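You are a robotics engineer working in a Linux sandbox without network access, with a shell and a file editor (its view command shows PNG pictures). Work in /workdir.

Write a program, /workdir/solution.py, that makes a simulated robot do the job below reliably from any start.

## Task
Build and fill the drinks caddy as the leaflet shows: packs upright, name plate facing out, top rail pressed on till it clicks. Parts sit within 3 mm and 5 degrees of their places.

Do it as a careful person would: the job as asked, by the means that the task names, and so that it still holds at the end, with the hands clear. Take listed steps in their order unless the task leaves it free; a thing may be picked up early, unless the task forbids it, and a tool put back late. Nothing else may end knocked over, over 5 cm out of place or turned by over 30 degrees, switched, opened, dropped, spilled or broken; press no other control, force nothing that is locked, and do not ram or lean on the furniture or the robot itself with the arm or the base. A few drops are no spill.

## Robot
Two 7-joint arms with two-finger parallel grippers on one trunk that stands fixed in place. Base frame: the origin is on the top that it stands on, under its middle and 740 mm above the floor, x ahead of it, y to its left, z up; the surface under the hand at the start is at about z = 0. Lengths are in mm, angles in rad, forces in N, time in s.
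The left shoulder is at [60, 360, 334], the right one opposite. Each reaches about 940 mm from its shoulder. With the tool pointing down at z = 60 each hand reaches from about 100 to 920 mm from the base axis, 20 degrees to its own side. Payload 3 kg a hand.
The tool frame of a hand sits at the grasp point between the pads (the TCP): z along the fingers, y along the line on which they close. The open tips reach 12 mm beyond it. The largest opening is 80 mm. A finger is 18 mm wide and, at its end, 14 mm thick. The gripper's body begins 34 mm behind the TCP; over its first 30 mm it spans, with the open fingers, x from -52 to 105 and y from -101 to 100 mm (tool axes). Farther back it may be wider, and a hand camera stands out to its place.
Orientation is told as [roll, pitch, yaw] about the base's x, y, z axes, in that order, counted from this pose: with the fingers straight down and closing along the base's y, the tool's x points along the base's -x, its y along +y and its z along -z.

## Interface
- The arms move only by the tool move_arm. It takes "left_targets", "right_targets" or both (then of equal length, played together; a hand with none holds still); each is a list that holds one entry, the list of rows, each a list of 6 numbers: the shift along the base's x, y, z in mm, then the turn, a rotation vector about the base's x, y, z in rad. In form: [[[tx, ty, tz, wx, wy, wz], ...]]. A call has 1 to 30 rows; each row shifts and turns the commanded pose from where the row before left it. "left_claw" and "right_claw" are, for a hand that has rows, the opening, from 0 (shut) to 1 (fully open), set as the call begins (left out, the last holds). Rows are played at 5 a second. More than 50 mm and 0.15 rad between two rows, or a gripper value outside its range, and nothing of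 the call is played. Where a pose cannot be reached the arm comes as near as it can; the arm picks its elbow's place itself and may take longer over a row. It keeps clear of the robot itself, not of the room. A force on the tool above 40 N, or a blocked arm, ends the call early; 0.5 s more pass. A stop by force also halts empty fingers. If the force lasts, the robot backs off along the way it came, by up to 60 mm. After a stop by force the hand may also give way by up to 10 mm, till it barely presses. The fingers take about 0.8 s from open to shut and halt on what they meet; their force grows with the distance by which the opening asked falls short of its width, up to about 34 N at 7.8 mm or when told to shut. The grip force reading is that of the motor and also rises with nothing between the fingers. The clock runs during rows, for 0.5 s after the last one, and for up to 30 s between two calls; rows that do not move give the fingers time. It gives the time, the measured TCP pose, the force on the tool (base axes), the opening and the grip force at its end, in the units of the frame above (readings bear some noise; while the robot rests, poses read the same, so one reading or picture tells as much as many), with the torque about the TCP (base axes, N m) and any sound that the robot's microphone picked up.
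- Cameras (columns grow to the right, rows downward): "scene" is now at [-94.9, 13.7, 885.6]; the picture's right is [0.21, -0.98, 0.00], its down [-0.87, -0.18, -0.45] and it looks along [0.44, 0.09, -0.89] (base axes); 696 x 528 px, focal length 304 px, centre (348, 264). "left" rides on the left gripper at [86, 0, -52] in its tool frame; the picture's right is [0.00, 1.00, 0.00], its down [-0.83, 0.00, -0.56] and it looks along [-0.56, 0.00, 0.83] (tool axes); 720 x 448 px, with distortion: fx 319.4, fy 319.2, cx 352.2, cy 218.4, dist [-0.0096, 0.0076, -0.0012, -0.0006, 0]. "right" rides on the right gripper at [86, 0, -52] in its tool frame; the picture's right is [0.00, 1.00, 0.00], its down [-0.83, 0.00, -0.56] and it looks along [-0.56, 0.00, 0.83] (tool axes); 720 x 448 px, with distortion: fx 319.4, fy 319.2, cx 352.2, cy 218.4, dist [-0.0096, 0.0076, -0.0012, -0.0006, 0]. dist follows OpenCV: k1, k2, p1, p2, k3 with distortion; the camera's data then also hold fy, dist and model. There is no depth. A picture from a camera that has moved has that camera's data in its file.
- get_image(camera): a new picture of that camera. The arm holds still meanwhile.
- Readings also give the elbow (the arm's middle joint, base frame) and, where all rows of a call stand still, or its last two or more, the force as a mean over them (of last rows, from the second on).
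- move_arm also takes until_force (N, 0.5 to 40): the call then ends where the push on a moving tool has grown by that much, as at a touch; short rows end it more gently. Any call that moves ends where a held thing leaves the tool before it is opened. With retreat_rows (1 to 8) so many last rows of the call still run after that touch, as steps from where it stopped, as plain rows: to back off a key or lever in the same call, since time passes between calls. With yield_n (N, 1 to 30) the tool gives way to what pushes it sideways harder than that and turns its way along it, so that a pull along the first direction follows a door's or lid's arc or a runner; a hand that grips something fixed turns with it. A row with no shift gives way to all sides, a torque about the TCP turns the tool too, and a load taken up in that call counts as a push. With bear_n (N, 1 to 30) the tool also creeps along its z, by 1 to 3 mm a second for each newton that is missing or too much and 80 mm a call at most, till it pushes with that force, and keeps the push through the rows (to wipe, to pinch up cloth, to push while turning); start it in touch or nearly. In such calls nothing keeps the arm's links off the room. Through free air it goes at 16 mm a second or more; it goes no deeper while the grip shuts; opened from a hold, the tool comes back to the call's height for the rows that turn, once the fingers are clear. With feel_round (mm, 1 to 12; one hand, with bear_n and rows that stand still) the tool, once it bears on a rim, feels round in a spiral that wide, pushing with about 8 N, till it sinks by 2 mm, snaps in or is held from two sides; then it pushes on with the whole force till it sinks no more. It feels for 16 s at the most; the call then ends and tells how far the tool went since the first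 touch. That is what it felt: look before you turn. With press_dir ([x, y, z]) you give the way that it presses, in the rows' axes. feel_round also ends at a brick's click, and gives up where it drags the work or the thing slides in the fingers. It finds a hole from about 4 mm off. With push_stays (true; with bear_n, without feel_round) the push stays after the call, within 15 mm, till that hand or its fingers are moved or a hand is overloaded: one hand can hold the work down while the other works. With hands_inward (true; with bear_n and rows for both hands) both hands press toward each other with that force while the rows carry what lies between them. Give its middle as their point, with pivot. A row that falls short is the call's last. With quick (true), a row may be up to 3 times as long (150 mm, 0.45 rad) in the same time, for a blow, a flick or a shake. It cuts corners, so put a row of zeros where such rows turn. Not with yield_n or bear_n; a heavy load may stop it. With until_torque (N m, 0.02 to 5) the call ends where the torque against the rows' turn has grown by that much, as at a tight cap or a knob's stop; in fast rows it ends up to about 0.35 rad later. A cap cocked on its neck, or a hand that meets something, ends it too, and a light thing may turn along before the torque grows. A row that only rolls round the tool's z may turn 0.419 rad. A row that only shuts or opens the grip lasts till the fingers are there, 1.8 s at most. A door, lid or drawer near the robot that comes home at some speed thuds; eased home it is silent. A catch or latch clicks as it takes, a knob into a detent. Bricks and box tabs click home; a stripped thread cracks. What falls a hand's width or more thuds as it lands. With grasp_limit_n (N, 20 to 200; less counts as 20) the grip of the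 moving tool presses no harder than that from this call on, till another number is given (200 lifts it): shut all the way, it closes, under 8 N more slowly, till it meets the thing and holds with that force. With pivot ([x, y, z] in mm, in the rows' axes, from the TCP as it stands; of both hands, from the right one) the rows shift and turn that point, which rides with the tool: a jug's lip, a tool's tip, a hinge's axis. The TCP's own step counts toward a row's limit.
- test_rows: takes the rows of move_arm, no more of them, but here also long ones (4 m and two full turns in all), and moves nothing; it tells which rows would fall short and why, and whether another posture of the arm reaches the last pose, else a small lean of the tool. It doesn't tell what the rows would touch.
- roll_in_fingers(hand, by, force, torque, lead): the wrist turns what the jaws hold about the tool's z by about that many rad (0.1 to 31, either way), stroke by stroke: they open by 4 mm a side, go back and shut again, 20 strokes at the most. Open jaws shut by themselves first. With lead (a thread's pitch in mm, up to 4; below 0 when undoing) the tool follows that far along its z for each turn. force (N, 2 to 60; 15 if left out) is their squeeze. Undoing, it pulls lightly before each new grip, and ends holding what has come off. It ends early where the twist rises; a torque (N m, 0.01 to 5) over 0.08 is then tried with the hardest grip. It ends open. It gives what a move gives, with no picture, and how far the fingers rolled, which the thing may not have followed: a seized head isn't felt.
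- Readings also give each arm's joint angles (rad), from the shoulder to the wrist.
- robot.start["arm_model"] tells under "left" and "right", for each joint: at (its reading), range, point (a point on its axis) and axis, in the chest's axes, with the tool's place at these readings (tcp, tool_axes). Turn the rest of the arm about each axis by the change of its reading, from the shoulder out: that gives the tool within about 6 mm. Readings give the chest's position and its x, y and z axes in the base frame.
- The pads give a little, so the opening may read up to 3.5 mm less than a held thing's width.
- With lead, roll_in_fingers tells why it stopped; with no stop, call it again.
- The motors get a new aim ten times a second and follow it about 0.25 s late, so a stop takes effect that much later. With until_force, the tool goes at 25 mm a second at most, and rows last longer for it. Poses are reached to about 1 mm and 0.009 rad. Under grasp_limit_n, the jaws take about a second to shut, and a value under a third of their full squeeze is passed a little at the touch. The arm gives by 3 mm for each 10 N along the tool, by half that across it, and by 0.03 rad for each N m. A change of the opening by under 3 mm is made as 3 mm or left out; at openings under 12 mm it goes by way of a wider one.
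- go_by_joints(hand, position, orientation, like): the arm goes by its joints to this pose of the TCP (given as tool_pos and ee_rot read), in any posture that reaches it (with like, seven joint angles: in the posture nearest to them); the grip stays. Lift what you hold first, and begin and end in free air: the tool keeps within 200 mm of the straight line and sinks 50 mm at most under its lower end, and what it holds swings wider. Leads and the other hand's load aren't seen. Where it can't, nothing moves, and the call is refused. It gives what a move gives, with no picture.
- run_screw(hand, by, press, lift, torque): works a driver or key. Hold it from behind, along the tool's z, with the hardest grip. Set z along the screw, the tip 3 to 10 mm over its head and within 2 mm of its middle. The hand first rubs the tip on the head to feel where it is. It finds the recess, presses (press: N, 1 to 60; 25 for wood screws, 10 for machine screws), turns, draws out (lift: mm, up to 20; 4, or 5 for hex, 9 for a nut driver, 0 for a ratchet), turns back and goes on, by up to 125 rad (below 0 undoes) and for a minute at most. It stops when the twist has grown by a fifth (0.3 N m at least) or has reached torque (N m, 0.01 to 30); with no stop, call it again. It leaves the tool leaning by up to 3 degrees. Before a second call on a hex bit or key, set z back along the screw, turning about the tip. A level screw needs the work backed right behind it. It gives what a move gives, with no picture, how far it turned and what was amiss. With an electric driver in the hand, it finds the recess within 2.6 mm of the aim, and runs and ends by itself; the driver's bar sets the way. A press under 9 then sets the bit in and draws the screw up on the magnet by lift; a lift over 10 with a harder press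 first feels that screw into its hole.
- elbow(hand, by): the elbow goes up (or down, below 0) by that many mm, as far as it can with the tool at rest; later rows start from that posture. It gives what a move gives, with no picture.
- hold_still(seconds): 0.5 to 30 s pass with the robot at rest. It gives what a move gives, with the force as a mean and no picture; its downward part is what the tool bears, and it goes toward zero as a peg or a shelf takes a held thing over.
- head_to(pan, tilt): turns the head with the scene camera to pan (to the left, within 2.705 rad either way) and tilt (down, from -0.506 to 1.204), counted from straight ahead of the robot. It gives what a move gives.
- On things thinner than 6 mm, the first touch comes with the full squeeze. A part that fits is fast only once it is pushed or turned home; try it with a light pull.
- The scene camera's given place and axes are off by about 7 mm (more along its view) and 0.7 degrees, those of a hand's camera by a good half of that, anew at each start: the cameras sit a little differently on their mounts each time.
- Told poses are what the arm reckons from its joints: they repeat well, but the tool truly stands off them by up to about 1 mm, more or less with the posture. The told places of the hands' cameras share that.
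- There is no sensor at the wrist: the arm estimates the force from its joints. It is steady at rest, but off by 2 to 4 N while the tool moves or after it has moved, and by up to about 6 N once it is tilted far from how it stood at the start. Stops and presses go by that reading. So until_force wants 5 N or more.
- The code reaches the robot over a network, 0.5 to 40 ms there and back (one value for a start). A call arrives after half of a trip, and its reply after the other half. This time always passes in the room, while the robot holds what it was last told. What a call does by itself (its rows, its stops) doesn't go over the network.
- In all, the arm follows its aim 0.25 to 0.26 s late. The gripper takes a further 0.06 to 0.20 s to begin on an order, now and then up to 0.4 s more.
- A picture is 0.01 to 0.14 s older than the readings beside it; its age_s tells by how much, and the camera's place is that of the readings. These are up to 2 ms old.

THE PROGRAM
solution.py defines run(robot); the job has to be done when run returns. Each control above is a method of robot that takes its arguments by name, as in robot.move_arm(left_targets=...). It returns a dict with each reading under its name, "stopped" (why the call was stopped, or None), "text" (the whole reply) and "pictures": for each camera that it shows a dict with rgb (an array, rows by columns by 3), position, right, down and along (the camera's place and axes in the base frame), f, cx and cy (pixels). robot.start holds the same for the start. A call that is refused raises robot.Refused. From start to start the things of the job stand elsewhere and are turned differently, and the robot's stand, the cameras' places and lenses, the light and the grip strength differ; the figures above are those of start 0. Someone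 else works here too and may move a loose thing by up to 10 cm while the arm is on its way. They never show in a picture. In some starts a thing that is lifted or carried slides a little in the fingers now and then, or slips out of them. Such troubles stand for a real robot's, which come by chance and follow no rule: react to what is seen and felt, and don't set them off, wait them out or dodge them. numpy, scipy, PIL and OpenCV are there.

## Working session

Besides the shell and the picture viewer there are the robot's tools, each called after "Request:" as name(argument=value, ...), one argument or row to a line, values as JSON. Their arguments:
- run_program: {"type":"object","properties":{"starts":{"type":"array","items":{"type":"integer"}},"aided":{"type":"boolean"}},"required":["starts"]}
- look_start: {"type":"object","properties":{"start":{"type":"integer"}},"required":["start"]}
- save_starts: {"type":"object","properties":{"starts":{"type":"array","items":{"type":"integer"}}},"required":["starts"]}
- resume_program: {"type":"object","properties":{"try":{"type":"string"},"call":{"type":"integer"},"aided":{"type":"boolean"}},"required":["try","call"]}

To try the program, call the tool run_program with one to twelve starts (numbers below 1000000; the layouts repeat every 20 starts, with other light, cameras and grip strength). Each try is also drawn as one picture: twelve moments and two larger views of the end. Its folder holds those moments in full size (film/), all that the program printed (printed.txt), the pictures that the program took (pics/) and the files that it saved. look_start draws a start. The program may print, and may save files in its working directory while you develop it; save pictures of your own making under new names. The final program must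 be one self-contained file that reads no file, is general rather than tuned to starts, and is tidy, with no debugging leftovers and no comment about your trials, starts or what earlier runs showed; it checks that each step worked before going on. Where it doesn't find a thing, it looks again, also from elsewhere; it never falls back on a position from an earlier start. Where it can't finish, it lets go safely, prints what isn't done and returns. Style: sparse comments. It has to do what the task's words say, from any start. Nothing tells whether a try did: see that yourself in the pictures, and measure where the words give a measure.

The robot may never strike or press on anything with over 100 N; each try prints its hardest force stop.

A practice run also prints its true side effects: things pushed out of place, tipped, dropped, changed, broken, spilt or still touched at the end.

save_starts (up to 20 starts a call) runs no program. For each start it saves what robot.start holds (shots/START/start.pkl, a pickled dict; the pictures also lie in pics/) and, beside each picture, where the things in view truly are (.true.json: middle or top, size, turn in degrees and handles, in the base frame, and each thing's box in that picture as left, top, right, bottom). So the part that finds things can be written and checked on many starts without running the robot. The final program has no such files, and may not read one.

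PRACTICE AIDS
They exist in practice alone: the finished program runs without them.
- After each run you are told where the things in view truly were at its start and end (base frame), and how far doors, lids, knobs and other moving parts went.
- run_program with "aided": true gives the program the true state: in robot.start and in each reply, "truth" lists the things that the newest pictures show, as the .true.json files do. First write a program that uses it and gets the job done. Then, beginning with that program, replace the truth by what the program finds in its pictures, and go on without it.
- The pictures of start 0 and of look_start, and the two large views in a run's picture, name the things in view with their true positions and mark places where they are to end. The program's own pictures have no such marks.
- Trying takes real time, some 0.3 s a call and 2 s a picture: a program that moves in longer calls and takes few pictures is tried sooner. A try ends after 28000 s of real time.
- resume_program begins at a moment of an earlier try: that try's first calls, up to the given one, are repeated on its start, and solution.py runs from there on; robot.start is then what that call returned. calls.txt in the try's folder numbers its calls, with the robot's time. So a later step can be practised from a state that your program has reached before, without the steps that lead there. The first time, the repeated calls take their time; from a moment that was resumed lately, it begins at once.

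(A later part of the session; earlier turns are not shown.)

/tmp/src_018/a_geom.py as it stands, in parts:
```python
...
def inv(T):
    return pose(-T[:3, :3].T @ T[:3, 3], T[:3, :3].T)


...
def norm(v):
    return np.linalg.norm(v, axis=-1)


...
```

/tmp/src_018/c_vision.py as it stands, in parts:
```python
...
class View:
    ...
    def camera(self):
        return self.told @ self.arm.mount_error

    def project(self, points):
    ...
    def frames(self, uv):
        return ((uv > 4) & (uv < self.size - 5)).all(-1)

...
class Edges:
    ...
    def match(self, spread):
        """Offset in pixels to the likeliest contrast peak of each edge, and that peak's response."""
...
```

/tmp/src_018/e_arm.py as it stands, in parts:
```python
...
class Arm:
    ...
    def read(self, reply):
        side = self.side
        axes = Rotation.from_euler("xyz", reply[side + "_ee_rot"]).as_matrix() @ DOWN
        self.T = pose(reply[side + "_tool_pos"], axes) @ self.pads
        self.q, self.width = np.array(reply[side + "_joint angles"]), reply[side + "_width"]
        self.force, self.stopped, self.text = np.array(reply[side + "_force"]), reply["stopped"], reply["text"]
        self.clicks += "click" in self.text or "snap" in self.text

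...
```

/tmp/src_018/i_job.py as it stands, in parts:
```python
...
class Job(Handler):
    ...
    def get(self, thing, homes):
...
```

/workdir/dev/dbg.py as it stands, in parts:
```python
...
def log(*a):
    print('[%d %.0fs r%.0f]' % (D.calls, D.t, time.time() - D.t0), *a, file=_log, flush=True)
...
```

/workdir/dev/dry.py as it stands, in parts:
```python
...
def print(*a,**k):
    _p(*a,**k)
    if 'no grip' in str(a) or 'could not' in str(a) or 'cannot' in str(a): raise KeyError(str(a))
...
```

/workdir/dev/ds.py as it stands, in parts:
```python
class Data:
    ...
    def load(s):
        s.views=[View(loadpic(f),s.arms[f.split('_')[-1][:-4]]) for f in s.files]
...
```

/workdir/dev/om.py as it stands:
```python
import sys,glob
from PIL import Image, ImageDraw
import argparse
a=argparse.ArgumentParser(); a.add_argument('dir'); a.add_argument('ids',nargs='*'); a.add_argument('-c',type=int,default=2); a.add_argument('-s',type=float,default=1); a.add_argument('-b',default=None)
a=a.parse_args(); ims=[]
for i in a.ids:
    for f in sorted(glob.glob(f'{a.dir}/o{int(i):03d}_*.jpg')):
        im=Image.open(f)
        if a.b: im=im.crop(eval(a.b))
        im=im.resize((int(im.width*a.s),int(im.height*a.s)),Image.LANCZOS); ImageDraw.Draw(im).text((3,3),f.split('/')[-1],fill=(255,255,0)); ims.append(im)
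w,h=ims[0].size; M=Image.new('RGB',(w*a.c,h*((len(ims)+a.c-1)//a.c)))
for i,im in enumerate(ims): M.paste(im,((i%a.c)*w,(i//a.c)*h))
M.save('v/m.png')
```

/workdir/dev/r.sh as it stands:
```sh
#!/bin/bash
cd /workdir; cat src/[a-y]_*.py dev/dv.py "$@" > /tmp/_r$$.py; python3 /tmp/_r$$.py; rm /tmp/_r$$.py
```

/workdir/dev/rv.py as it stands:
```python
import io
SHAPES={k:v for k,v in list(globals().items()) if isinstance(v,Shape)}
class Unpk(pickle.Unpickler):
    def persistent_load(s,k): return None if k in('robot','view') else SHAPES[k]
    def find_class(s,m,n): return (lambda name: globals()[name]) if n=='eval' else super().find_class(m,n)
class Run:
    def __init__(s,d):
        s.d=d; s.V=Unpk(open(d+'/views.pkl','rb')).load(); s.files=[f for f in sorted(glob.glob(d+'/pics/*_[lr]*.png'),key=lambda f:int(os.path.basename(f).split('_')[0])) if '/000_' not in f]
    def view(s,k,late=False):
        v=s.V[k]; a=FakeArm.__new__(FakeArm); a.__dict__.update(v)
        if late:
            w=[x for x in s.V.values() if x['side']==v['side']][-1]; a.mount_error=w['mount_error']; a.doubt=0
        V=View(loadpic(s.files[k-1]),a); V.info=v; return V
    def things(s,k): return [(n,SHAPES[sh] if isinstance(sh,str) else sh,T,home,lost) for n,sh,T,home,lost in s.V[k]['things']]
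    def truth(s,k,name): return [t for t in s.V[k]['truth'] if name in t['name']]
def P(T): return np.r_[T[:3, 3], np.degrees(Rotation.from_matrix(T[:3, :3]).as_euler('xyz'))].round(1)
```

View /workdir/v/m.png

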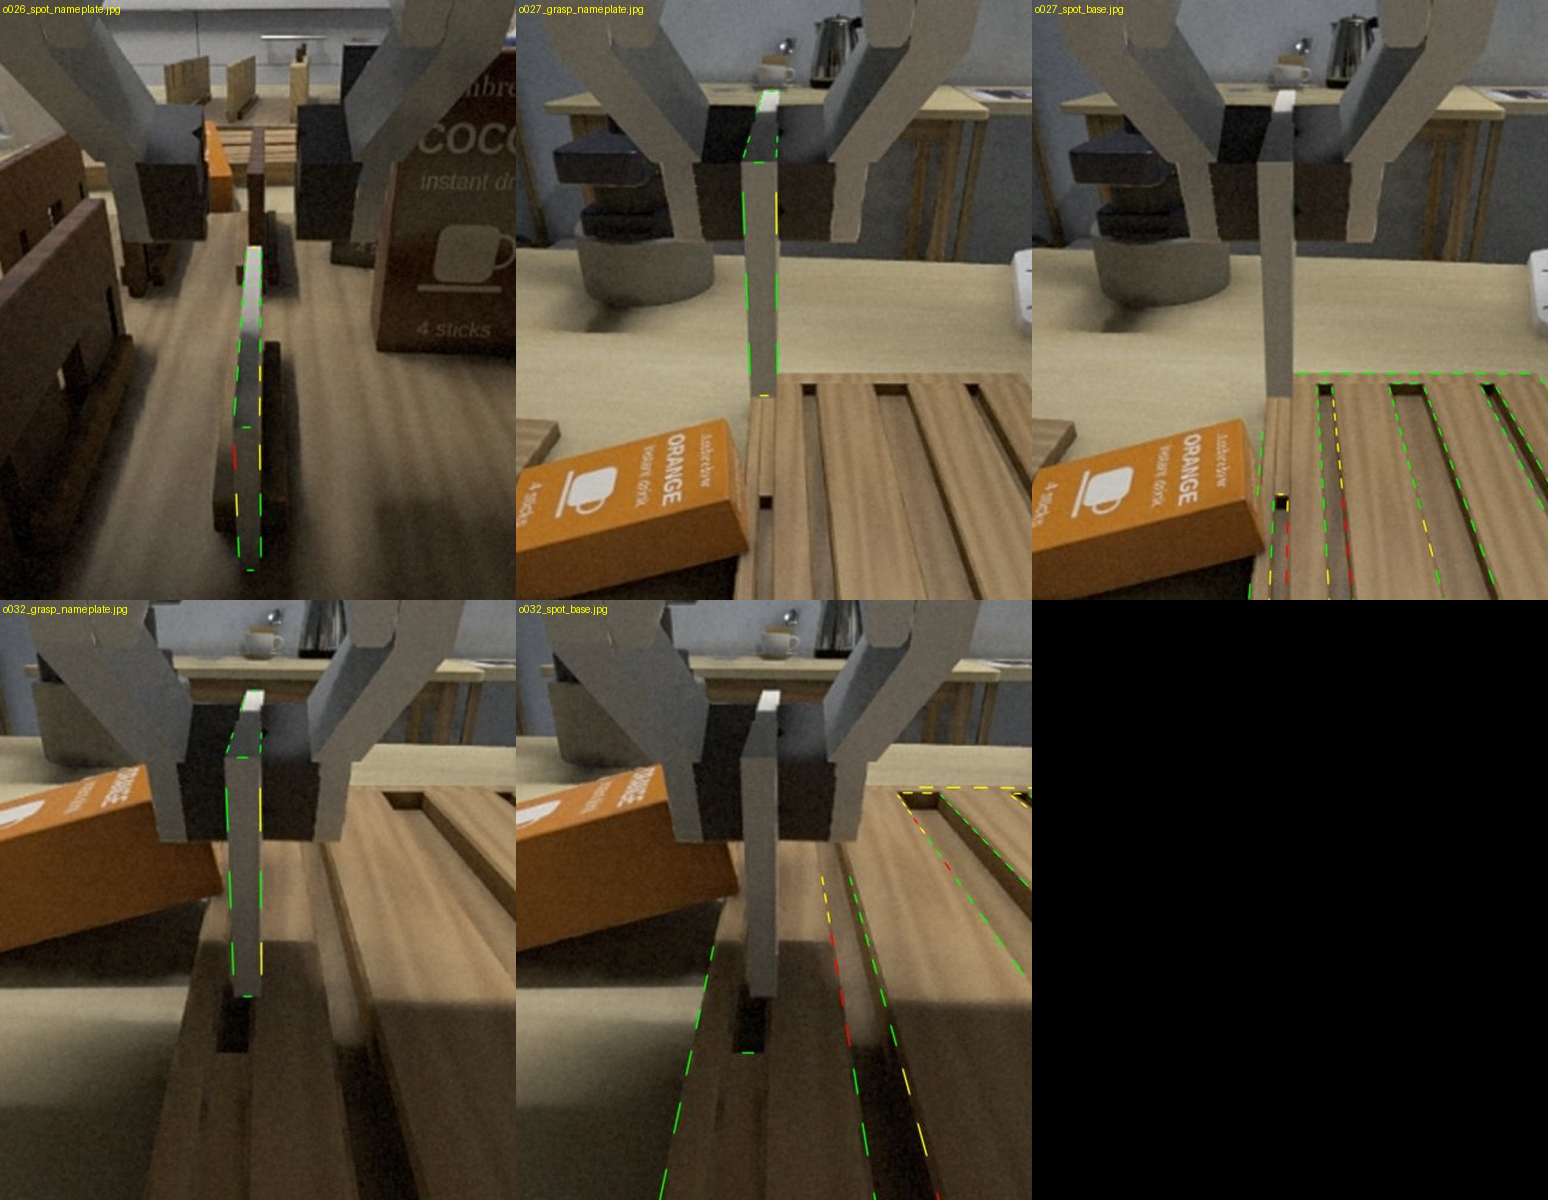

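```bash
cd /workdir && cat > /tmp/t.py <<'E'
import re
for run in ('018_start53','018_start40','018_start43','018_start45','018_start47','018_start49','017_start30'):
    d='runs/'+run; R=Run(d)
    st=Unpk(open(sorted(glob.glob(d+'/state_*.pkl'))[0],'rb')).load()
    last={}; at={}
    for l in open(d+'/log.txt'):
        m=re.match(r'\[(\d+) .*move_arm ([lr]) .* p \[([^\]]*)\]',l)
        if m: at[int(m[1])]=(m[2],np.array(eval(m[3])))
    for side in ('left','right'):
        arm=st.arms[side]; out=[]
        for k,v in R.V.items():
            if v['side']==side and v['call']>46 and at.get(v['call']-1,' ')[0]==side[0]:
                V=R.view(k); T=V.tool@inv(arm.pads)
                out.append(T[:3,:3].T@(T[:3,3]-at[v['call']-1][1]))
        print(run,side,'pads',arm.pads[:3,3].round(2),'mount',(arm.pads@arm.mount)[:3,3].round(2),'diff',np.mean(out,0).round(2),np.std(out,0).round(2),len(out))
E
dev/r.sh dev/rv.py /tmp/t.py 2>&1 | tail -20; cat runs/018_start53/pics/000_right.json; head -3 runs/018_start53/log.txt
```

```text
018_start53 left pads [-0.06  0.42  0.77] mount [ 85.95  -0.13 -52.49] diff [0.48 0.21 0.04] [0.25 0.22 0.21] 61
018_start53 right pads [0.77 1.54 0.27] mount [ 87.2   1.3 -52.5] diff [-1.35 -1.49  0.2 ] [0.97 1.28 0.37] 30
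018_start40 left pads [0.64 0.14 0.53] mount [ 86.6    0.17 -52.4 ] diff [-0.1  -0.11  0.01] [0.24 0.19 0.14] 31
018_start40 right pads [ 0.02 -1.3  -0.1 ] mount [ 86.2  -1.5 -52.5] diff [ 0.55  1.14 -0.  ] [0.82 0.83 0.46] 39
018_start43 left pads [-0.01 -0.61  0.46] mount [ 86.4  -0.5 -52.2] diff [-0.01  0.4  -0.32] [0.25 0.24 0.16] 21
018_start43 right pads [-0.96 -1.06  0.21] mount [ 85.1  -0.9 -52.4] diff [ 0.76  0.65 -0.39] [0.65 0.96 0.32] 40
018_start45 left pads [-0.12 -0.11  0.18] mount [ 86.09  -0.1  -52.67] diff [-0.04  0.22  0.17] [0.13 0.17 0.09] 7
018_start45 right pads [1.2  1.41 0.16] mount [ 87.49   0.99 -52.68] diff [-1.05 -0.48  0.17] [1.08 0.98 0.2 ] 5
018_start47 left pads [0.02 0.12 0.01] mount [ 86.3  -0.1 -52.6] diff [ 0.14 -0.06  0.19] [0.25 0.2  0.15] 39
018_start47 right pads [-0.16  1.93  0.77] mount [ 86.1   1.6 -51.8] diff [-0.09 -1.43 -0.31] [0.98 0.74 0.62] 32
018_start49 left pads [ 0.19 -0.01  0.15] mount [ 86.6   -0.33 -52.4 ] diff [-0.54  0.66  0.03] [0.22 0.14 0.2 ] 14
018_start49 right pads [-1.19 -0.59 -0.64] mount [ 84.9   -0.6  -52.33] diff [ 1.35 -0.57 -0.32] [0.9  0.45 0.26] 15
017_start30 left pads [-0.14  0.39  0.35] mount [ 86.2    0.17 -52.5 ] diff [ 0.45  0.11 -0.15] [0.32 0.25 0.18] 54
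017_start30 right pads [ 2.   -1.26  0.24] mount [ 88.2  -1.3 -52.5] diff [-0.65  1.57  0.07] [0.83 1.37 0.36] 19
{"position": [527.1, -225.2, 300.9], "right": [-0.0019, 1.0, 0.0012], "down": [0.827, 0.0008, 0.5622], "along": [0.5622, 0.0021, -0.827], "f": 319.4, "cx": 352.2, "cy": 218.4, "fy": 319.2, "dist": [-0.0096, 0.0076, -0.0012, -0.0006, 0], "model": "radial", "age_s": 0.051}[1 3s r4]     move_arm r 13 {} p [359.5, -650.1, 290.1] F [0.2, 0.6, -0.2] w 80.0 gf 0.1  
[1 3s r4]       lag [-0.33 -0.07  0.06  0.02 -0.15 -0.07] q [-0.37 -0.37 -0.39  2.55 -0.17  0.94 -0.33]
[2 6s r7]     move_arm l 9 {'left_claw': 1.0} p [441.8, 519.7, 278.5] F [0.0, 1.5, -0.5] w 80.0 gf 0.0  
```

```bash
cd /workdir && cat > /tmp/t.py <<'E'
import re
for run in ('018_start53','018_start40','018_start47'):
    d='runs/'+run; R=Run(d)
    at={}; L=open(d+'/log.txt').read().split('\n')
    for l,n in zip(L,L[1:]):
        m=re.match(r'\[(\d+) .*move_arm ([lr]) .* p \[([^\]]*)\]',l)
        if m and ' q [' in n: at[int(m[1])]=(m[2],np.array(eval(m[3])),np.array(n.split(' q [')[1].strip(']').split(),float))
    for side in ('left','right'):
        A=[];B=[];Q=[];Pp=[]
        for k,v in R.V.items():
            if v['side']==side and at.get(v['call']-1,' ')[0]==side[0]:
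                V=R.view(k); Rt=V.tool[:3,:3]; _,p,q=at[v['call']-1]
                A.append(Rt); B.append(V.told[:3,3]-p); Q.append(q); Pp.append(p)
        A=np.array(A);B=np.array(B)
        for name,M in (('mount only',A),('mount+const',np.concatenate([A,np.tile(np.eye(3),(len(A),1,1))],2))):
            x,*_=np.linalg.lstsq(M.reshape(-1,M.shape[2]),B.ravel(),rcond=None); res=B-M@x
            print(run,side,name,x.round(2),'res',res.std(0).round(2),np.abs(res).max().round(2))
        if side=='right' and run=='018_start53':
            for p,q,a,b in list(zip(Pp,Q,A,B))[:26]: print(p,q,(b-a@(86,0,-52.5)).round(2))
E
dev/r.sh dev/rv.py /tmp/t.py 2>&1 | tail -50
```

```text
018_start53 left mount only [ 86.45   0.07 -52.45] res [0.18 0.22 0.18] 0.59
018_start53 left mount+const [ 86.41  -0.   -51.86   0.27   0.08   0.59] res [0.15 0.15 0.18] 0.53
018_start53 right mount only [ 86.11  -0.04 -52.3 ] res [0.27 0.23 0.2 ] 1.75
018_start53 right mount+const [ 86.39  -0.14 -52.17  -1.05   1.3    0.39] res [0.18 0.14 0.17] 0.39
[ 493.8 -402.3  307.5] [-0.02  0.07 -0.06  2.01 -0.04  1.66 -0.07] [-1.67  1.14  0.49]
[ 424.3 -400.9  240.1] [ 0.07 -0.43 -0.16  2.77 -0.23  0.8  -1.51] [-0.9   0.63  0.44]
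[ 450.9 -178.3  240.1] [ 0.55 -0.25 -0.11  2.63 -0.14  0.68 -2.45] [-0.75  1.62 -0.11]
[ 493.2 -122.1  307.4] [ 0.46  0.21 -0.06  1.84  0.24  1.66  0.35] [-1.47  1.15  0.31]
[ 338.2 -132.4  223. ] [ 0.58 -0.37  0.09  2.75  0.12  0.84  0.57] [-1.21  1.29  0.39]
[372.  -34.6 240.2] [ 0.46 -0.18  0.33  2.53  0.22  0.75  1.82] [-1.02  1.53 -0.02]
[367.6  83.6 307.3] [0.57 0.39 0.39 1.6  0.06 1.74 0.37] [-1.48  0.89  0.2 ]
[293.  130.3 151.7] [0.62 0.28 0.57 2.31 1.95 0.14 0.79] [-1.31  1.97  0.57]
[343.2 158.  150.7] [0.56 0.48 0.38 1.98 0.67 0.94 0.96] [-1.62  1.44  0.42]
[299.7 186.6 162.4] [0.78 0.47 0.33 1.9  0.2  0.97 0.96] [-1.57  1.03  0.35]
[296.8 140.3 154.2] [ 0.65  0.31  0.48  2.2  -0.23  0.67 -0.28] [-1.24  0.84  0.36]
[342.4 189.4 154.3] [ 0.45  0.55  0.69  1.94 -0.48  0.82 -1.74] [-0.42  1.56 -0.02]
[ 298.8 -202.9  161.3] [ 0.15 -0.47  0.53  2.98  0.39  0.73 -0.1 ] [-1.47  1.24 -0.03]
[ 390.7 -245.3  122.1] [-0.12 -0.07  0.48  2.76 -0.07  0.62 -0.33] [-1.43  0.8   0.15]
[ 568.6 -251.8   96.4] [-0.12  0.41  0.32  2.17 -0.13  0.78  0.28] [-1.56  1.09  0.23]
[ 569.  -251.3  111.4] [-0.12  0.38  0.32  2.17 -0.11  0.81  0.28] [-1.41  1.31  0.37]
[ 319.  -208.2   77.5] [ 0.1  -0.01  0.5   2.92  1.54  0.32 -2.48] [-0.85  1.17  0.15]
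[313.4 130.8 148. ] [ 0.32  0.51  0.73  2.03 -0.03  0.95 -2.19] [-0.61  1.41 -0.22]
[312.1 131.1  55.2] [ 0.4   0.7   0.64  2.02 -0.15  0.79 -2.17] [-0.73  1.41 -0.24]
[311.3 129.7 146.5] [ 0.26  0.53  0.79  2.04 -0.07  0.95 -2.17] [-1.02  1.62  0.05]
[310.9 130.1  53.6] [ 0.35  0.72  0.68  2.02 -0.19  0.79 -2.14] [-0.92  1.21 -0.14]
[309.7 130.1 146.3] [ 0.2   0.57  0.87  2.04 -0.14  0.96 -2.12] [-0.92  1.31  0.1 ]
[310.2 130.2  55.5] [ 0.3   0.75  0.73  2.02 -0.26  0.81 -2.09] [-0.62  1.73 -0.12]
[310.8 130.5 146.3] [ 0.13  0.62  0.94  2.03 -0.21  0.97 -2.07] [-0.71  1.51 -0.06]
[310.7 130.6  55.1] [ 0.24  0.79  0.79  2.01 -0.33  0.83 -2.05] [-1.01  1.29 -0.08]
[310.6 131.  146.9] [ 0.09  0.66  0.99  2.02 -0.27  0.99 -2.03] [-0.92  1.73  0.04]
018_start40 left mount only [ 86.52   0.07 -52.38] res [0.16 0.19 0.14] 0.52
018_start40 left mount+const [ 86.35   0.1  -51.98  -0.15   0.11   0.47] res [0.14 0.16 0.14] 0.38
018_start40 right mount only [ 86.75  -0.35 -52.45] res [0.32 0.28 0.19] 1.96
018_start40 right mount+const [ 86.41  -0.03 -51.91  -0.01  -1.36   0.45] res [0.14 0.14 0.15] 0.45
018_start47 left mount only [ 86.45  -0.16 -52.42] res [0.17 0.22 0.13] 0.63
018_start47 left mount+const [ 86.32  -0.15 -51.85   0.13  -0.18   0.6 ] res [0.15 0.15 0.12] 0.38
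018_start47 right mount only [ 86.12   0.23 -52.17] res [0.3  0.28 0.18] 1.82
018_start47 right mount+const [ 86.37  -0.03 -52.     0.35   1.33   0.4 ] res [0.14 0.13 0.14] 0.32
```

```bash
cd /workdir && python3 dev/om.py runs/018_start43 69 71 -c 2 -s 0.8; ls runs/018_start43/pics | sed -n '140,150p' | tr '\n' ' '; grep "found" runs/018_start43/log.txt | grep "chai\|malt"; grep -v "lag \[\|found \|mount\|align" runs/018_start47/log.txt | grep -B22 -A12 "does not sit" | cut -c1-240; for s in 40 43 47 53; do grep -B1 "may have slid" runs/018_start$s/log.txt | grep grasp | cut -c1-220; done
```

```text
297_right.png 303_right.json 303_right.png 306_right.json 306_right.png 308_right.json 308_right.png 310_right.json 310_right.png 321_right.json 321_right.png [45 90s r244] found chai [473.1 -87.3   9.8  -0.    0.1 141.4]
[45 90s r244] found malt [447.1 -18.3  10.1  -0.1   0.   90. ]
[223 571s r1166]     move_arm r 4 {} p [407.1, -348.9, 62.7] F [-1.3, 0.4, -0.5] w 44.9 gf 31.0  
[223 571s r1166] taken True
[224 582s r1190]     move_arm r 30 {} p [412.5, 99.3, 259.9] F [-1.1, -1.1, -0.4] w 44.9 gf 30.5  
[225 585s r1198]     move_arm r 14 {} p [269.9, 272.7, 183.6] F [-1.3, -1.7, 0.2] w 44.9 gf 31.3  
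[226 585s r1199] grasp berry pic 58 sup 0.90 change in tool [-1.32  0.22 -0.19 -0.03  0.    0.3 ] at [259.3 272.9 111.3   0.2  -0.2 -87. ] truth berry drink pack [260.0, 272.0, 152.0] d=[-0.9  1.   0.3] yaw 93.0 tilt 0
[226 585s r1199] spot base pic 58 True sup 0.86 [241.1 186.7   0.3   0.    0.  -86.4] moved [-0.24  1.56  0.37  0.    0.    0.16] truth caddy base [241.0, 185.0, 9.0] d=[0.1 1.7 0.3] yaw -87.0 tilt 0
[227 587s r1203]     move_arm r 7 {'until_force': 10} p [270.7, 275.6, 148.6] F [-2.9, -2.0, 0.8] w 44.9 gf 31.0  
[228 589s r1206]     move_arm r 5 {} p [270.2, 275.7, 141.7] F [-3.0, -2.1, 1.7] w 44.9 gf 31.1  
[229 590s r1209]     move_arm r 5 {} p [270.4, 274.1, 141.5] F [-2.0, -0.9, -0.5] w 44.9 gf 30.8  
[230 592s r1213]     move_arm r 5 {} p [271.1, 274.6, 141.5] F [-1.0, -0.7, 0.0] w 44.9 gf 30.9  
[231 596s r1221]     move_arm r 17 {'until_force': 12} p [271.8, 274.8, 90.5] F [-3.4, -5.4, 8.3] w 44.9 gf 30.9  
[231 596s r1221] crept to [-84.   24.   17.7  -0.3  -0.    0.2]
[231 596s r1221] let go berry on base [-84.   24.   17.7  -0.3  -0.    0.2]
[232 598s r1224]     move_arm r 1 {'right_claw': 0.6} p [271.7, 274.8, 90.5] F [-2.3, -2.7, 1.7] w 47.9 gf 0.1  
[233 599s r1226]     move_arm r 5 {} p [271.1, 274.6, 127.4] F [-3.0, -0.8, 0.3] w 47.9 gf 0.0  
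[234 599s r1228] spot base pic 59 True sup 0.66 [241.3 187.1   0.3   0.    0.  -86.8] moved [ 0.13  0.33  0.02  0.    0.   -0.45] truth caddy base [241.0, 185.0, 9.0] d=[0.3 2.1 0.3] yaw -87.0 tilt 0
[234 599s r1228] sits berry False pic 59 lost False [ 2.44  2.85 -0.05  0.36  0.23  1.18]
[235 599s r1230] spot base pic 60 True sup 0.66 [241.3 187.1   0.3   0.    0.  -86.8] moved [ 0.03 -0.01  0.07  0.    0.    0.01] truth caddy base [241.0, 185.0, 9.0] d=[0.3 2.1 0.3] yaw -87.0 tilt 0
[235 599s r1230] sits berry False pic 60 lost False [2.6  2.77 0.09 0.49 0.16 2.78]
[236 599s r1232] spot base pic 61 True sup 0.66 [241.3 187.1   0.3   0.    0.  -86.8] moved [-0.01  0.02 -0.02  0.    0.   -0.  ] truth caddy base [241.0, 185.0, 9.0] d=[0.3 2.1 0.3] yaw -87.0 tilt 0
[236 599s r1232] sits berry False pic 61 lost False [ 8.76  2.66  1.99  0.13 -5.05  0.29]
[236 599s r1232] CHECKED berry False truth berry drink pack [261.0, 274.0, 59.0] d=[3.8 0.8 2.1] yaw 94.0 tilt 0
[236 599s r1232] PRINT berry: it does not sit in its place
[236 599s r1233] TAKE berry left [268.4 274.9  20.3   5.1  -0.2 -86.6] grasp [   0.     0.    72.  -180.   -34.4  -90. ] w 45.3 cost 3.3 goal [259.6 272.2  18.3   0.    0.  -86.8]
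[237 609s r1243]     move_arm r 30 {} p [468.4, -553.3, 298.2] F [0.0, 0.9, 0.0] w 47.9 gf 0.1  
[238 611s r1245]     move_arm r 6 {} p [359.6, -651.5, 289.7] F [0.7, 0.6, 1.2] w 47.9 gf 0.1  
[239 614s r1248]     move_arm l 13 {'left_claw': 0.72} p [262.1, 274.6, 132.4] F [1.9, 0.6, 2.1] w 56.9 gf 0.0  
[240 614s r1249] spot berry pic 62 True sup 0.59 [268.1 273.5  19.8   5.   -0.2 -86.3] moved [-0.29 -1.37 -0.51  0.01  0.03  0.28] truth berry drink pack [261.0, 274.0, 59.0] d=[ 3.5 -0.6  1.6] yaw 94.0 tilt 0
[240 614s r1250] close on berry left [268.1 273.5  19.8   5.   -0.2 -86.3] grasp [   0.     0.    72.  -180.   -34.4  -90. ] truth berry drink pack [261.0, 274.0, 59.0] d=[ 3.5 -0.6  1.6] yaw 94.0 tilt 0
[241 616s r1252]     move_arm l 4 {'until_force': 10} p [262.1, 273.7, 103.6] F [0.8, 1.4, 1.4] w 56.9 gf 0.1  
[242 617s r1254]     move_arm l 3 {'until_force': 10} p [261.7, 272.4, 91.5] F [-0.5, 0.7, 3.1] w 56.9 gf 0.2  
[243 619s r1258]     move_arm l 1 {'left_claw': 0.0} p [261.6, 272.4, 91.6] F [-0.4, 0.7, 3.0] w 44.9 gf 31.3  
[243 619s r1258] closed True [  -0.    -0.3   72.1 -180.   -34.3  -90. ]
[244 620s r1261]     move_arm l 4 {} p [261.5, 272.9, 131.1] F [1.7, 1.0, -1.0] w 44.9 gf 31.1  
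[244 620s r1261] taken True
[86 213s r450] grasp long side pic 31 sup 0.57 change in tool [-1.41  0.01  0.28 -0.07  0.22  0.04] at [253.3 176.  140.1   0.    0.3 -89.8] truth long side [253.0, 177.0, 157.0] d=[ 0.3 -1.1 10.1] yaw 90.0 tilt 1
[228 521s r1085] grasp divider pic 58 sup 0.49 change in tool [ 0.36  0.27  0.09 -0.15 -0.02 -0.35] at [295.2  67.7  88.9   0.4  -0.1   0.8] truth dark divider [296.0, 68.0, 112.0] d=[-0.9 -0.4 -0.1] yaw -90.0 tilt 0
[253 579s r1219] grasp berry pic 64 sup 0.58 change in tool [-1.65 -0.53 -0.23 -0.03  0.17  0.3 ] at [319.5 262.8 111.1   0.    0.1 -89.7] truth berry drink pack [319.0, 265.0, 152.0] d=[ 0.5 -2.2  0.1] yaw 91.0 tilt 0
[246 622s r1267] grasp berry pic 63 sup 0.55 change in tool [1.57 0.79 0.29 0.   0.2  0.13] at [257.9 273.1 110.8  -0.2  -0.4 -87.1] truth berry drink pack [256.0, 273.0, 150.0] d=[2.1 0.4 1.8] yaw 93.0 tilt 5
[521 1257s r2460] grasp orange pic 102 sup 0.49 change in tool [-0.41  0.3  -0.11  0.03  0.1  -0.34] at [212.7 156.  108.6   0.2  -0.2   6. ] truth orange drink pack [210.0, 160.0, 150.0] d=[ 2.6 -4.2 -0.4] yaw -175.0 ti
```

View /workdir/v/m.png

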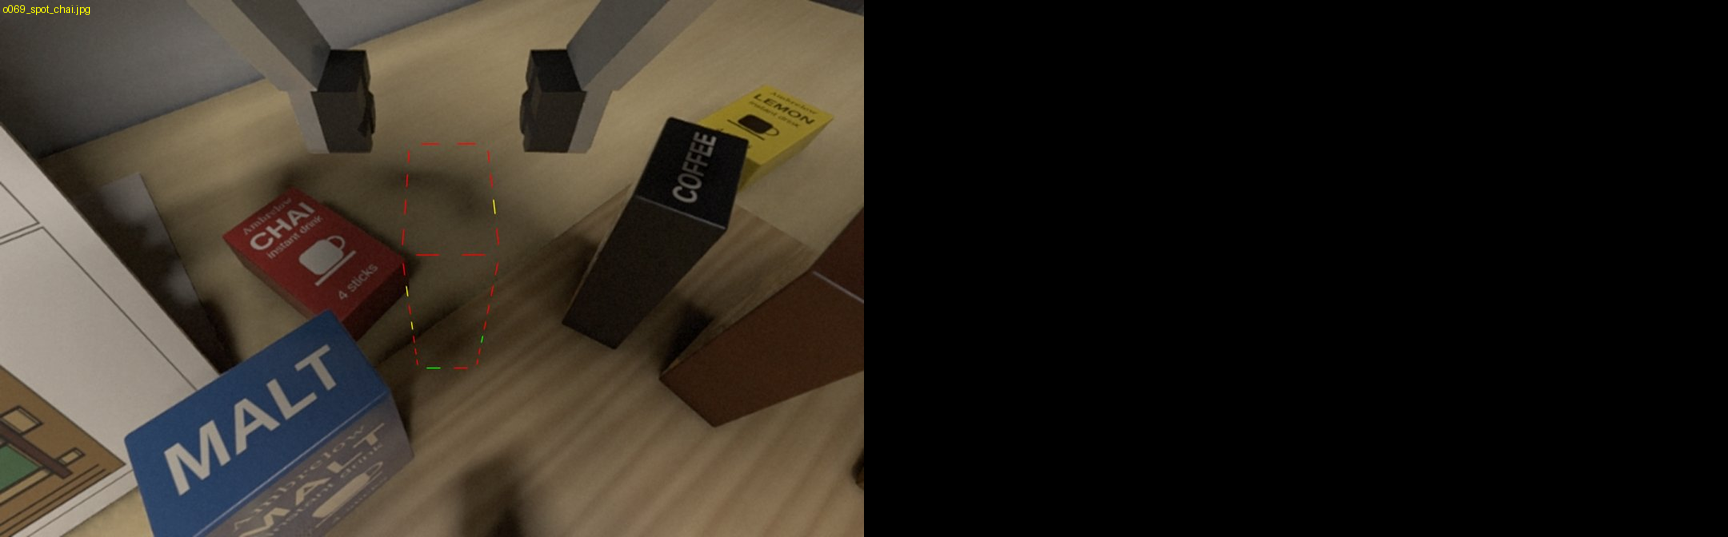

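```bash
cd /workdir && cat > /tmp/t.py <<'E'
R=Run('runs/018_start43'); ims=[]
for k in sorted(R.V):
    if k>69: break
    V=R.view(k); p=np.array([[490,-87,30.]]); uv=V.project(p)[0]
    if V.frames(uv[None])[0]:
        d=norm(V.camera[:3,3]-p[0]); h=int(320*85/d)
        im=cv2.getRectSubPix(V.rgb,(2*h,2*h),tuple(map(float,uv))); im=cv2.resize(im,(180,180)); im=(255*(im/255)**.7).astype(np.uint8)[::-1,::-1].copy()
        cv2.putText(im,'%d c%d'%(k,V.info['call']),(2,12),0,.45,(255,255,0),1); ims.append(im)
while len(ims)%8: ims.append(0*ims[0])
cv2.imwrite('v/m.png',np.vstack([np.hstack(ims[i:i+8]) for i in range(0,len(ims),8)])[...,::-1])
E
dev/r.sh dev/rv.py /tmp/t.py; grep -v "lag \[\|found \|mount\|align" runs/018_start43/log.txt | grep "TAKE\|SET DOWN\|INSPECT" | cut -c1-170
```

```text
[47 126s r283] TAKE berry right [ 380.9 -234.    10.    -0.     0.1   90.2] grasp [  0.    0.   72.  180.  -11.5 180. ] w 25.3 cost 0.2 goal [ 568. -250.    0.    0.    0
[53 140s r303] SET DOWN berry [ 568. -250.    0.    0.    0.    0.]
[59 149s r325] TAKE name plate right [ 319.6 -196.1   10.1   -0.    -0.   -89.9] grasp [ 32.    0.   27.  180.  -45.8 180. ] w 4.2 cost 6.5 goal [233.2 179.   10.    0.  
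[76 184s r409] TAKE long side left [288.3 494.1   9.8   0.1   0.   95.2] grasp [ 28.    0.   49.  180.  -11.5 180. ] w 6.0 cost 3.4 goal [253.3 178.   10.1   0.    0.  -8
[86 213s r450] INSPECT long side [  26.6    0.1   49.5 -179.9  -11.4 -180. ]
[104 254s r539] TAKE long side left [223.5 488.2  10.    0.    0.   95.2] grasp [  0.    0.   46.  180.  -34.4 180. ] w 6.0 cost 2.2 goal [333.7 179.3  10.    0.    0.  -
[126 299s r631] TAKE middle wall left [358.2 500.4  10.    0.   -0.   95.1] grasp [  0.    0.   44.  180.  -11.5 180. ] w 16.0 cost 1.9 goal [292.5 179.2  10.    0.    0.
[146 342s r751] TAKE divider left [319.1 -56.4  10.6   0.    0.   90.1] grasp [-23.    0.   41.5 180.  -11.5  -0. ] w 6.0 cost 1.5 goal [ 292.9  292.1   18.     0.     0.
[165 389s r831] TAKE divider left [273.2 -56.3  10.7   0.    0.   90. ] grasp [-23.    0.   41.5 180.  -11.5  -0. ] w 6.0 cost 1.9 goal [ 293.2  236.3   17.8    0.     0.
[180 423s r892] TAKE divider right [ 227.  -196.    10.6    0.     0.1   90. ] grasp [ 23.    0.   41.5 180.  -21.8 180. ] w 6.0 cost 2.6 goal [293.4 180.3  17.7   0.    
[196 457s r951] TAKE divider right [227.1 -56.2  10.5   0.   -0.   89.9] grasp [ 23.    0.   41.5 180.  -11.5 180. ] w 6.0 cost 1.1 goal [295.4 123.6  18.1   0.    0.    
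[220 504s r1051] TAKE divider right [ 273.  -196.    10.6    0.    -0.    89.9] grasp [-23.    0.   41.5 180.  -11.5 180. ] w 6.0 cost 3.1 goal [295.8  67.3  18.3   0.   
[228 521s r1085] INSPECT divider [ -22.2    0.    40.4 -179.8  -11.2  179.6]
[245 562s r1190] TAKE berry right [ 567.5 -249.9   -0.4   -0.     0.    -0.2] grasp [   0.     0.    72.  -180.   -21.8  -90. ] w 45.3 cost 2.2 goal [317.8 263.5  18.4   
[253 579s r1219] INSPECT berry [ -0.4  -1.9  72.9 179.9 -21.4 -89.7]
[266 615s r1299] TAKE chai right [473.1 -87.3   9.8  -0.    0.1 141.4] grasp [  0.   0.  72. 180.   0.  -0.] w 25.3 cost 0.3 goal [318.9 151.6  17.8   0.    0.  -89.6]
```

View /workdir/v/m.png

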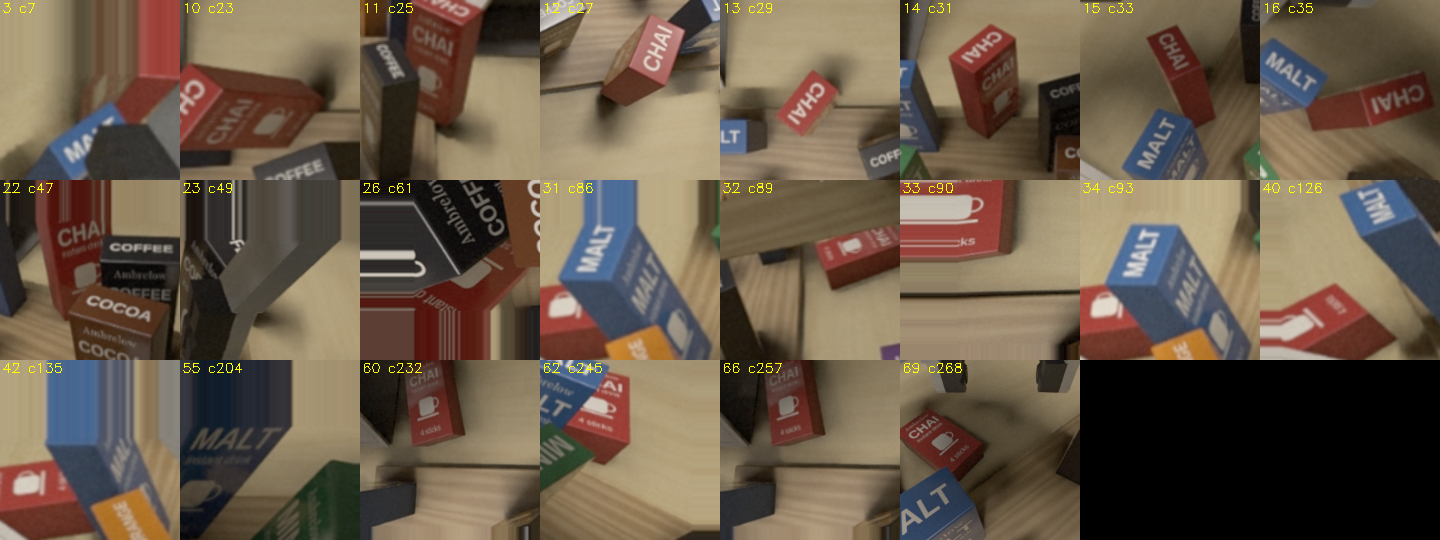

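```bash
cd /workdir && grep -i "heard\|sound" runs/018_start*/log.txt | cut -c1-230 | head -20; sed -n '/^\[59 /,/^\[86 /p' runs/018_start43/log.txt | grep "move_arm\|lag" | cut -c1-150 | paste - - | sed 's/\[[0-9]* [0-9]*s r[0-9]*\] *lag \[[^]]*\]//' | cut -c1-200; ls runs/018_start43; head -c 600 runs/018_start43/calls.txt
```

```text
runs/018_start40/log.txt:[390 881s r1710]     move_arm l 19 {'until_force': 33} p [293.3, 168.8, 129.0] F [-1.6, 3.4, 1.9] w 15.6 gf 30.9 STOP in row 17 (left hand): touch heard: snap
runs/018_start47/log.txt:[412 978s r1874]     move_arm l 19 {'until_force': 33} p [241.9, 183.2, 126.6] F [-0.7, -1.0, 0.1] w 15.5 gf 30.5 STOP in row 18 (left hand): touch heard: snap
runs/018_start53/log.txt:[591 1395s r2758]     move_arm l 19 {'until_force': 33} p [294.5, 186.7, 128.5] F [1.6, 0.8, -1.7] w 15.7 gf 29.1 STOP in row 16 (left hand): touch heard: snap
[60 156s r332]     move_arm r 20 {'right_claw': 0.2} p [319.7, -228.0, 78.3] F [-0.8, -1.9, -3.6] w 16.0 gf 0.2  	 q [-0.19  0.04  0.36  2.93  1.57  0.77  0.24]
[62 158s r337]     move_arm r 4 {'until_force': 10} p [320.2, -227.9, 49.8] F [-1.8, -1.1, -2.3] w 16.0 gf 0.2  	 q [-0.19  0.18  0.35  2.88  1.64  0.73  0.12]
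[63 159s r340]     move_arm r 3 {'until_force': 10} p [320.1, -228.0, 37.6] F [0.3, 0.7, -2.7] w 16.0 gf 0.0  	 q [-0.19  0.24  0.34  2.85  1.67  0.71  0.08]
[64 160s r342]     move_arm r 1 {'right_claw': 0.0} p [319.8, -228.0, 37.5] F [-2.0, 1.4, -2.5] w 3.5 gf 40.4  	 q [-0.19  0.24  0.34  2.85  1.66  0.71  0.08]
[65 162s r347]     move_arm r 4 {} p [319.9, -227.5, 77.4] F [-0.5, 1.0, -4.4] w 3.5 gf 39.4  	 q [-0.18  0.04  0.36  2.93  1.57  0.77  0.25]
[66 167s r365]     move_arm r 19 {} p [234.1, 147.1, 147.0] F [-0.7, 1.9, -3.8] w 3.5 gf 39.6  	 q [0.54 0.33 0.71 2.28 2.53 0.16 0.21]
[68 172s r380]     move_arm r 21 {'until_force': 10} p [233.9, 146.8, 54.2] F [-0.5, 0.2, -3.3] w 3.5 gf 39.7  	 q [ 0.7   0.54  0.48  2.22  2.7   0.31 -0.07]
[70 173s r385]     move_arm r 5 {} p [234.1, 146.7, 50.1] F [-1.2, 1.3, -1.2] w 3.5 gf 39.8  	 q [ 0.67  0.55  0.48  2.29  2.69  0.5  -0.09]
[71 176s r389]     move_arm r 10 {'until_force': 7} p [232.8, 146.2, 38.7] F [-4.1, -1.2, -2.8] w 3.5 gf 39.5 STOP in row 9 (right hand): touch 	 q [ 0.68  0.58  0.47  2.29  2.69  0.52 -0.11]
[72 179s r397]     move_arm r 14 {'until_force': 14} p [233.5, 145.1, 37.6] F [-3.8, 1.8, -2.1] w 3.5 gf 39.9 STOP in row 14 (right hand): touch 	 q [ 0.72  0.58  0.46  2.23  2.71  0.36 -0.1 ]
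[73 180s r399]     move_arm r 1 {'right_claw': 0.13} p [233.8, 143.5, 37.6] F [0.2, 0.3, -2.8] w 10.2 gf 0.0  	 q [ 0.73  0.57  0.45  2.22  2.73  0.35 -0.1 ]
[74 182s r401]     move_arm r 4 {} p [234.2, 143.8, 77.8] F [0.4, -1.2, -1.9] w 10.2 gf 0.1  	 q [ 0.68  0.47  0.52  2.25  2.69  0.29 -0.02]
[75 184s r403]     move_arm r 9 {'right_claw': 1.0} p [238.6, 173.4, 170.6] F [-2.3, -1.1, -1.9] w 80.0 gf 0.0  	 q [0.72 0.26 0.5  2.28 0.38 0.49 1.74]
[77 194s r418]     move_arm r 24 {} p [360.2, -649.1, 290.2] F [1.8, 0.6, -0.1] w 80.0 gf 0.1  	 q [-0.36 -0.38 -0.41  2.55 -0.17  0.94 -0.33]
[78 197s r422]     move_arm l 13 {'left_claw': 0.23} p [285.1, 521.4, 99.6] F [-0.3, 0.5, 0.3] w 18.2 gf 0.1  	 q [-0.41 -0.18 -0.26  3.02  0.3   0.42  0.72]
[80 199s r426]     move_arm l 4 {'until_force': 10} p [285.3, 522.5, 71.8] F [-0.6, -2.6, 0.9] w 18.2 gf 0.1  	 q [-0.31 -0.03 -0.29  2.99  0.56  0.33  0.52]
[81 200s r427]     move_arm l 4 {'until_force': 10} p [285.0, 522.5, 59.3] F [-1.3, -2.3, 2.4] w 18.2 gf 0.0  	 q [-0.29  0.04 -0.27  2.97  0.7   0.3   0.41]
[82 202s r428]     move_arm l 1 {'left_claw': 0.0} p [285.4, 522.6, 59.4] F [-0.8, -1.9, 1.6] w 5.4 gf 39.8  	 q [-0.29  0.04 -0.27  2.97  0.68  0.3   0.43]
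[83 203s r431]     move_arm l 5 {} p [285.3, 522.0, 99.0] F [-0.6, -1.1, 0.7] w 5.1 gf 40.0  	 q [-0.39 -0.18 -0.29  3.02  0.28  0.42  0.72]
[84 212s r446]     move_arm l 30 {} p [271.4, 130.5, 213.5] F [1.5, -1.2, 1.1] w 5.1 gf 40.1  	[85 213s r449]     move_arm l 3 {} p [253.6, 149.3, 189.3] F [0.4, -1.2, 0.0] w 5.1 gf 39.7  
 q [ 0.69 -0.5   0.23  2.94 -0.02  0.85 -0.67]	
calls.txt
film
film.png
log.txt
o022_spot_nameplate.jpg
o023_spot_berry.jpg
o024_grasp_berry.jpg
o025_spot_berry.jpg
o026_spot_nameplate.jpg
o027_grasp_nameplate.jpg
o027_spot_base.jpg
o028_grasp_nameplate.jpg
o028_spot_base.jpg
o029_sits_nameplate.jpg
o029_spot_base.jpg
o030_spot_longside.jpg
o031_grasp_longside.jpg
o033_grasp_longside.jpg
o034_grasp_longside.jpg
o034_spot_base.jpg
o035_grasp_longside.jpg
o035_spot_base.jpg
o036_sits_longside.jpg
o036_spot_base.jpg
o037_spot_longside.jpg
o038_grasp_longside.jpg
o038_spot_base.jpg
o039_grasp_longside.jpg
o039_spot_base.jpg
o040_sits_longside.jpg
o040_spot_base.jpg
o041_spot_middlewall.jpg
o042_grasp_middlewall.jpg
o042_spot_base.jpg
o043_grasp_middlewall.jpg
o043_spot_base.jpg
o044_sits_middlewall.jpg
o044_spot_base.jpg
o045_spot_divider.jpg
o046_grasp_divider.jpg
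o046_spot_base.jpg
o047_sits_divider.jpg
o047_spot_base.jpg
o048_spot_divider.jpg
o049_grasp_divider.jpg
o049_spot_base.jpg
o050_sits_divider.jpg
o050_spot_base.jpg
o051_spot_divider.jpg
o052_grasp_divider.jpg
o052_spot_base.jpg
o053_sits_divider.jpg
o053_spot_base.jpg
o054_spot_divider.jpg
o055_grasp_divider.jpg
o055_spot_base.jpg
o056_sits_divider.jpg
o056_spot_base.jpg
o057_spot_divider.jpg
o058_grasp_divider.jpg
o060_grasp_divider.jpg
o061_grasp_divider.jpg
o061_spot_base.jpg
o062_sits_divider.jpg
o062_spot_base.jpg
o063_spot_berry.jpg
o064_grasp_berry.jpg
o066_grasp_berry.jpg
o067_grasp_berry.jpg
o067_spot_base.jpg
o068_sits_berry.jpg
o068_spot_base.jpg
o069_spot_chai.jpg
pics
printed.txt
solution.py
state_0045.pkl
state_0076.pkl
state_0104.pkl
state_0126.pkl
state_0146.pkl
state_0165.pkl
state_0180.pkl
state_0196.pkl
state_0220.pkl
state_0245.pkl
state_0266.pkl
views.pkl
1 3.1 s move_arm
2 5.4 s move_arm
3 5.5 s get_image
4 8.1 s move_arm
5 8.1 s get_image
6 11.5 s move_arm
7 11.5 s get_image
8 13.3 s move_arm
9 13.4 s get_image
10 19.7 s move_arm
11 19.7 s get_image
12 23.1 s move_arm
13 23.2 s get_image
14 26.6 s move_arm
15 26.6 s get_image
16 29.6 s move_arm
17 29.7 s get_image
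18 32.3 s move_arm
19 32.3 s get_image
20 46.3 s move_arm
21 47.0 s move_arm
22 49.4 s move_arm
23 49.5 s get_image
24 53.1 s move_arm
25 53.1 s get_image
26 56.4 s move_arm
27 56.4 s get_image
28 62.0 s move_arm
29 62.0 s get_image
30 64.1 s move_arm
31 64.1 s get_image
32 66.9 s m
```

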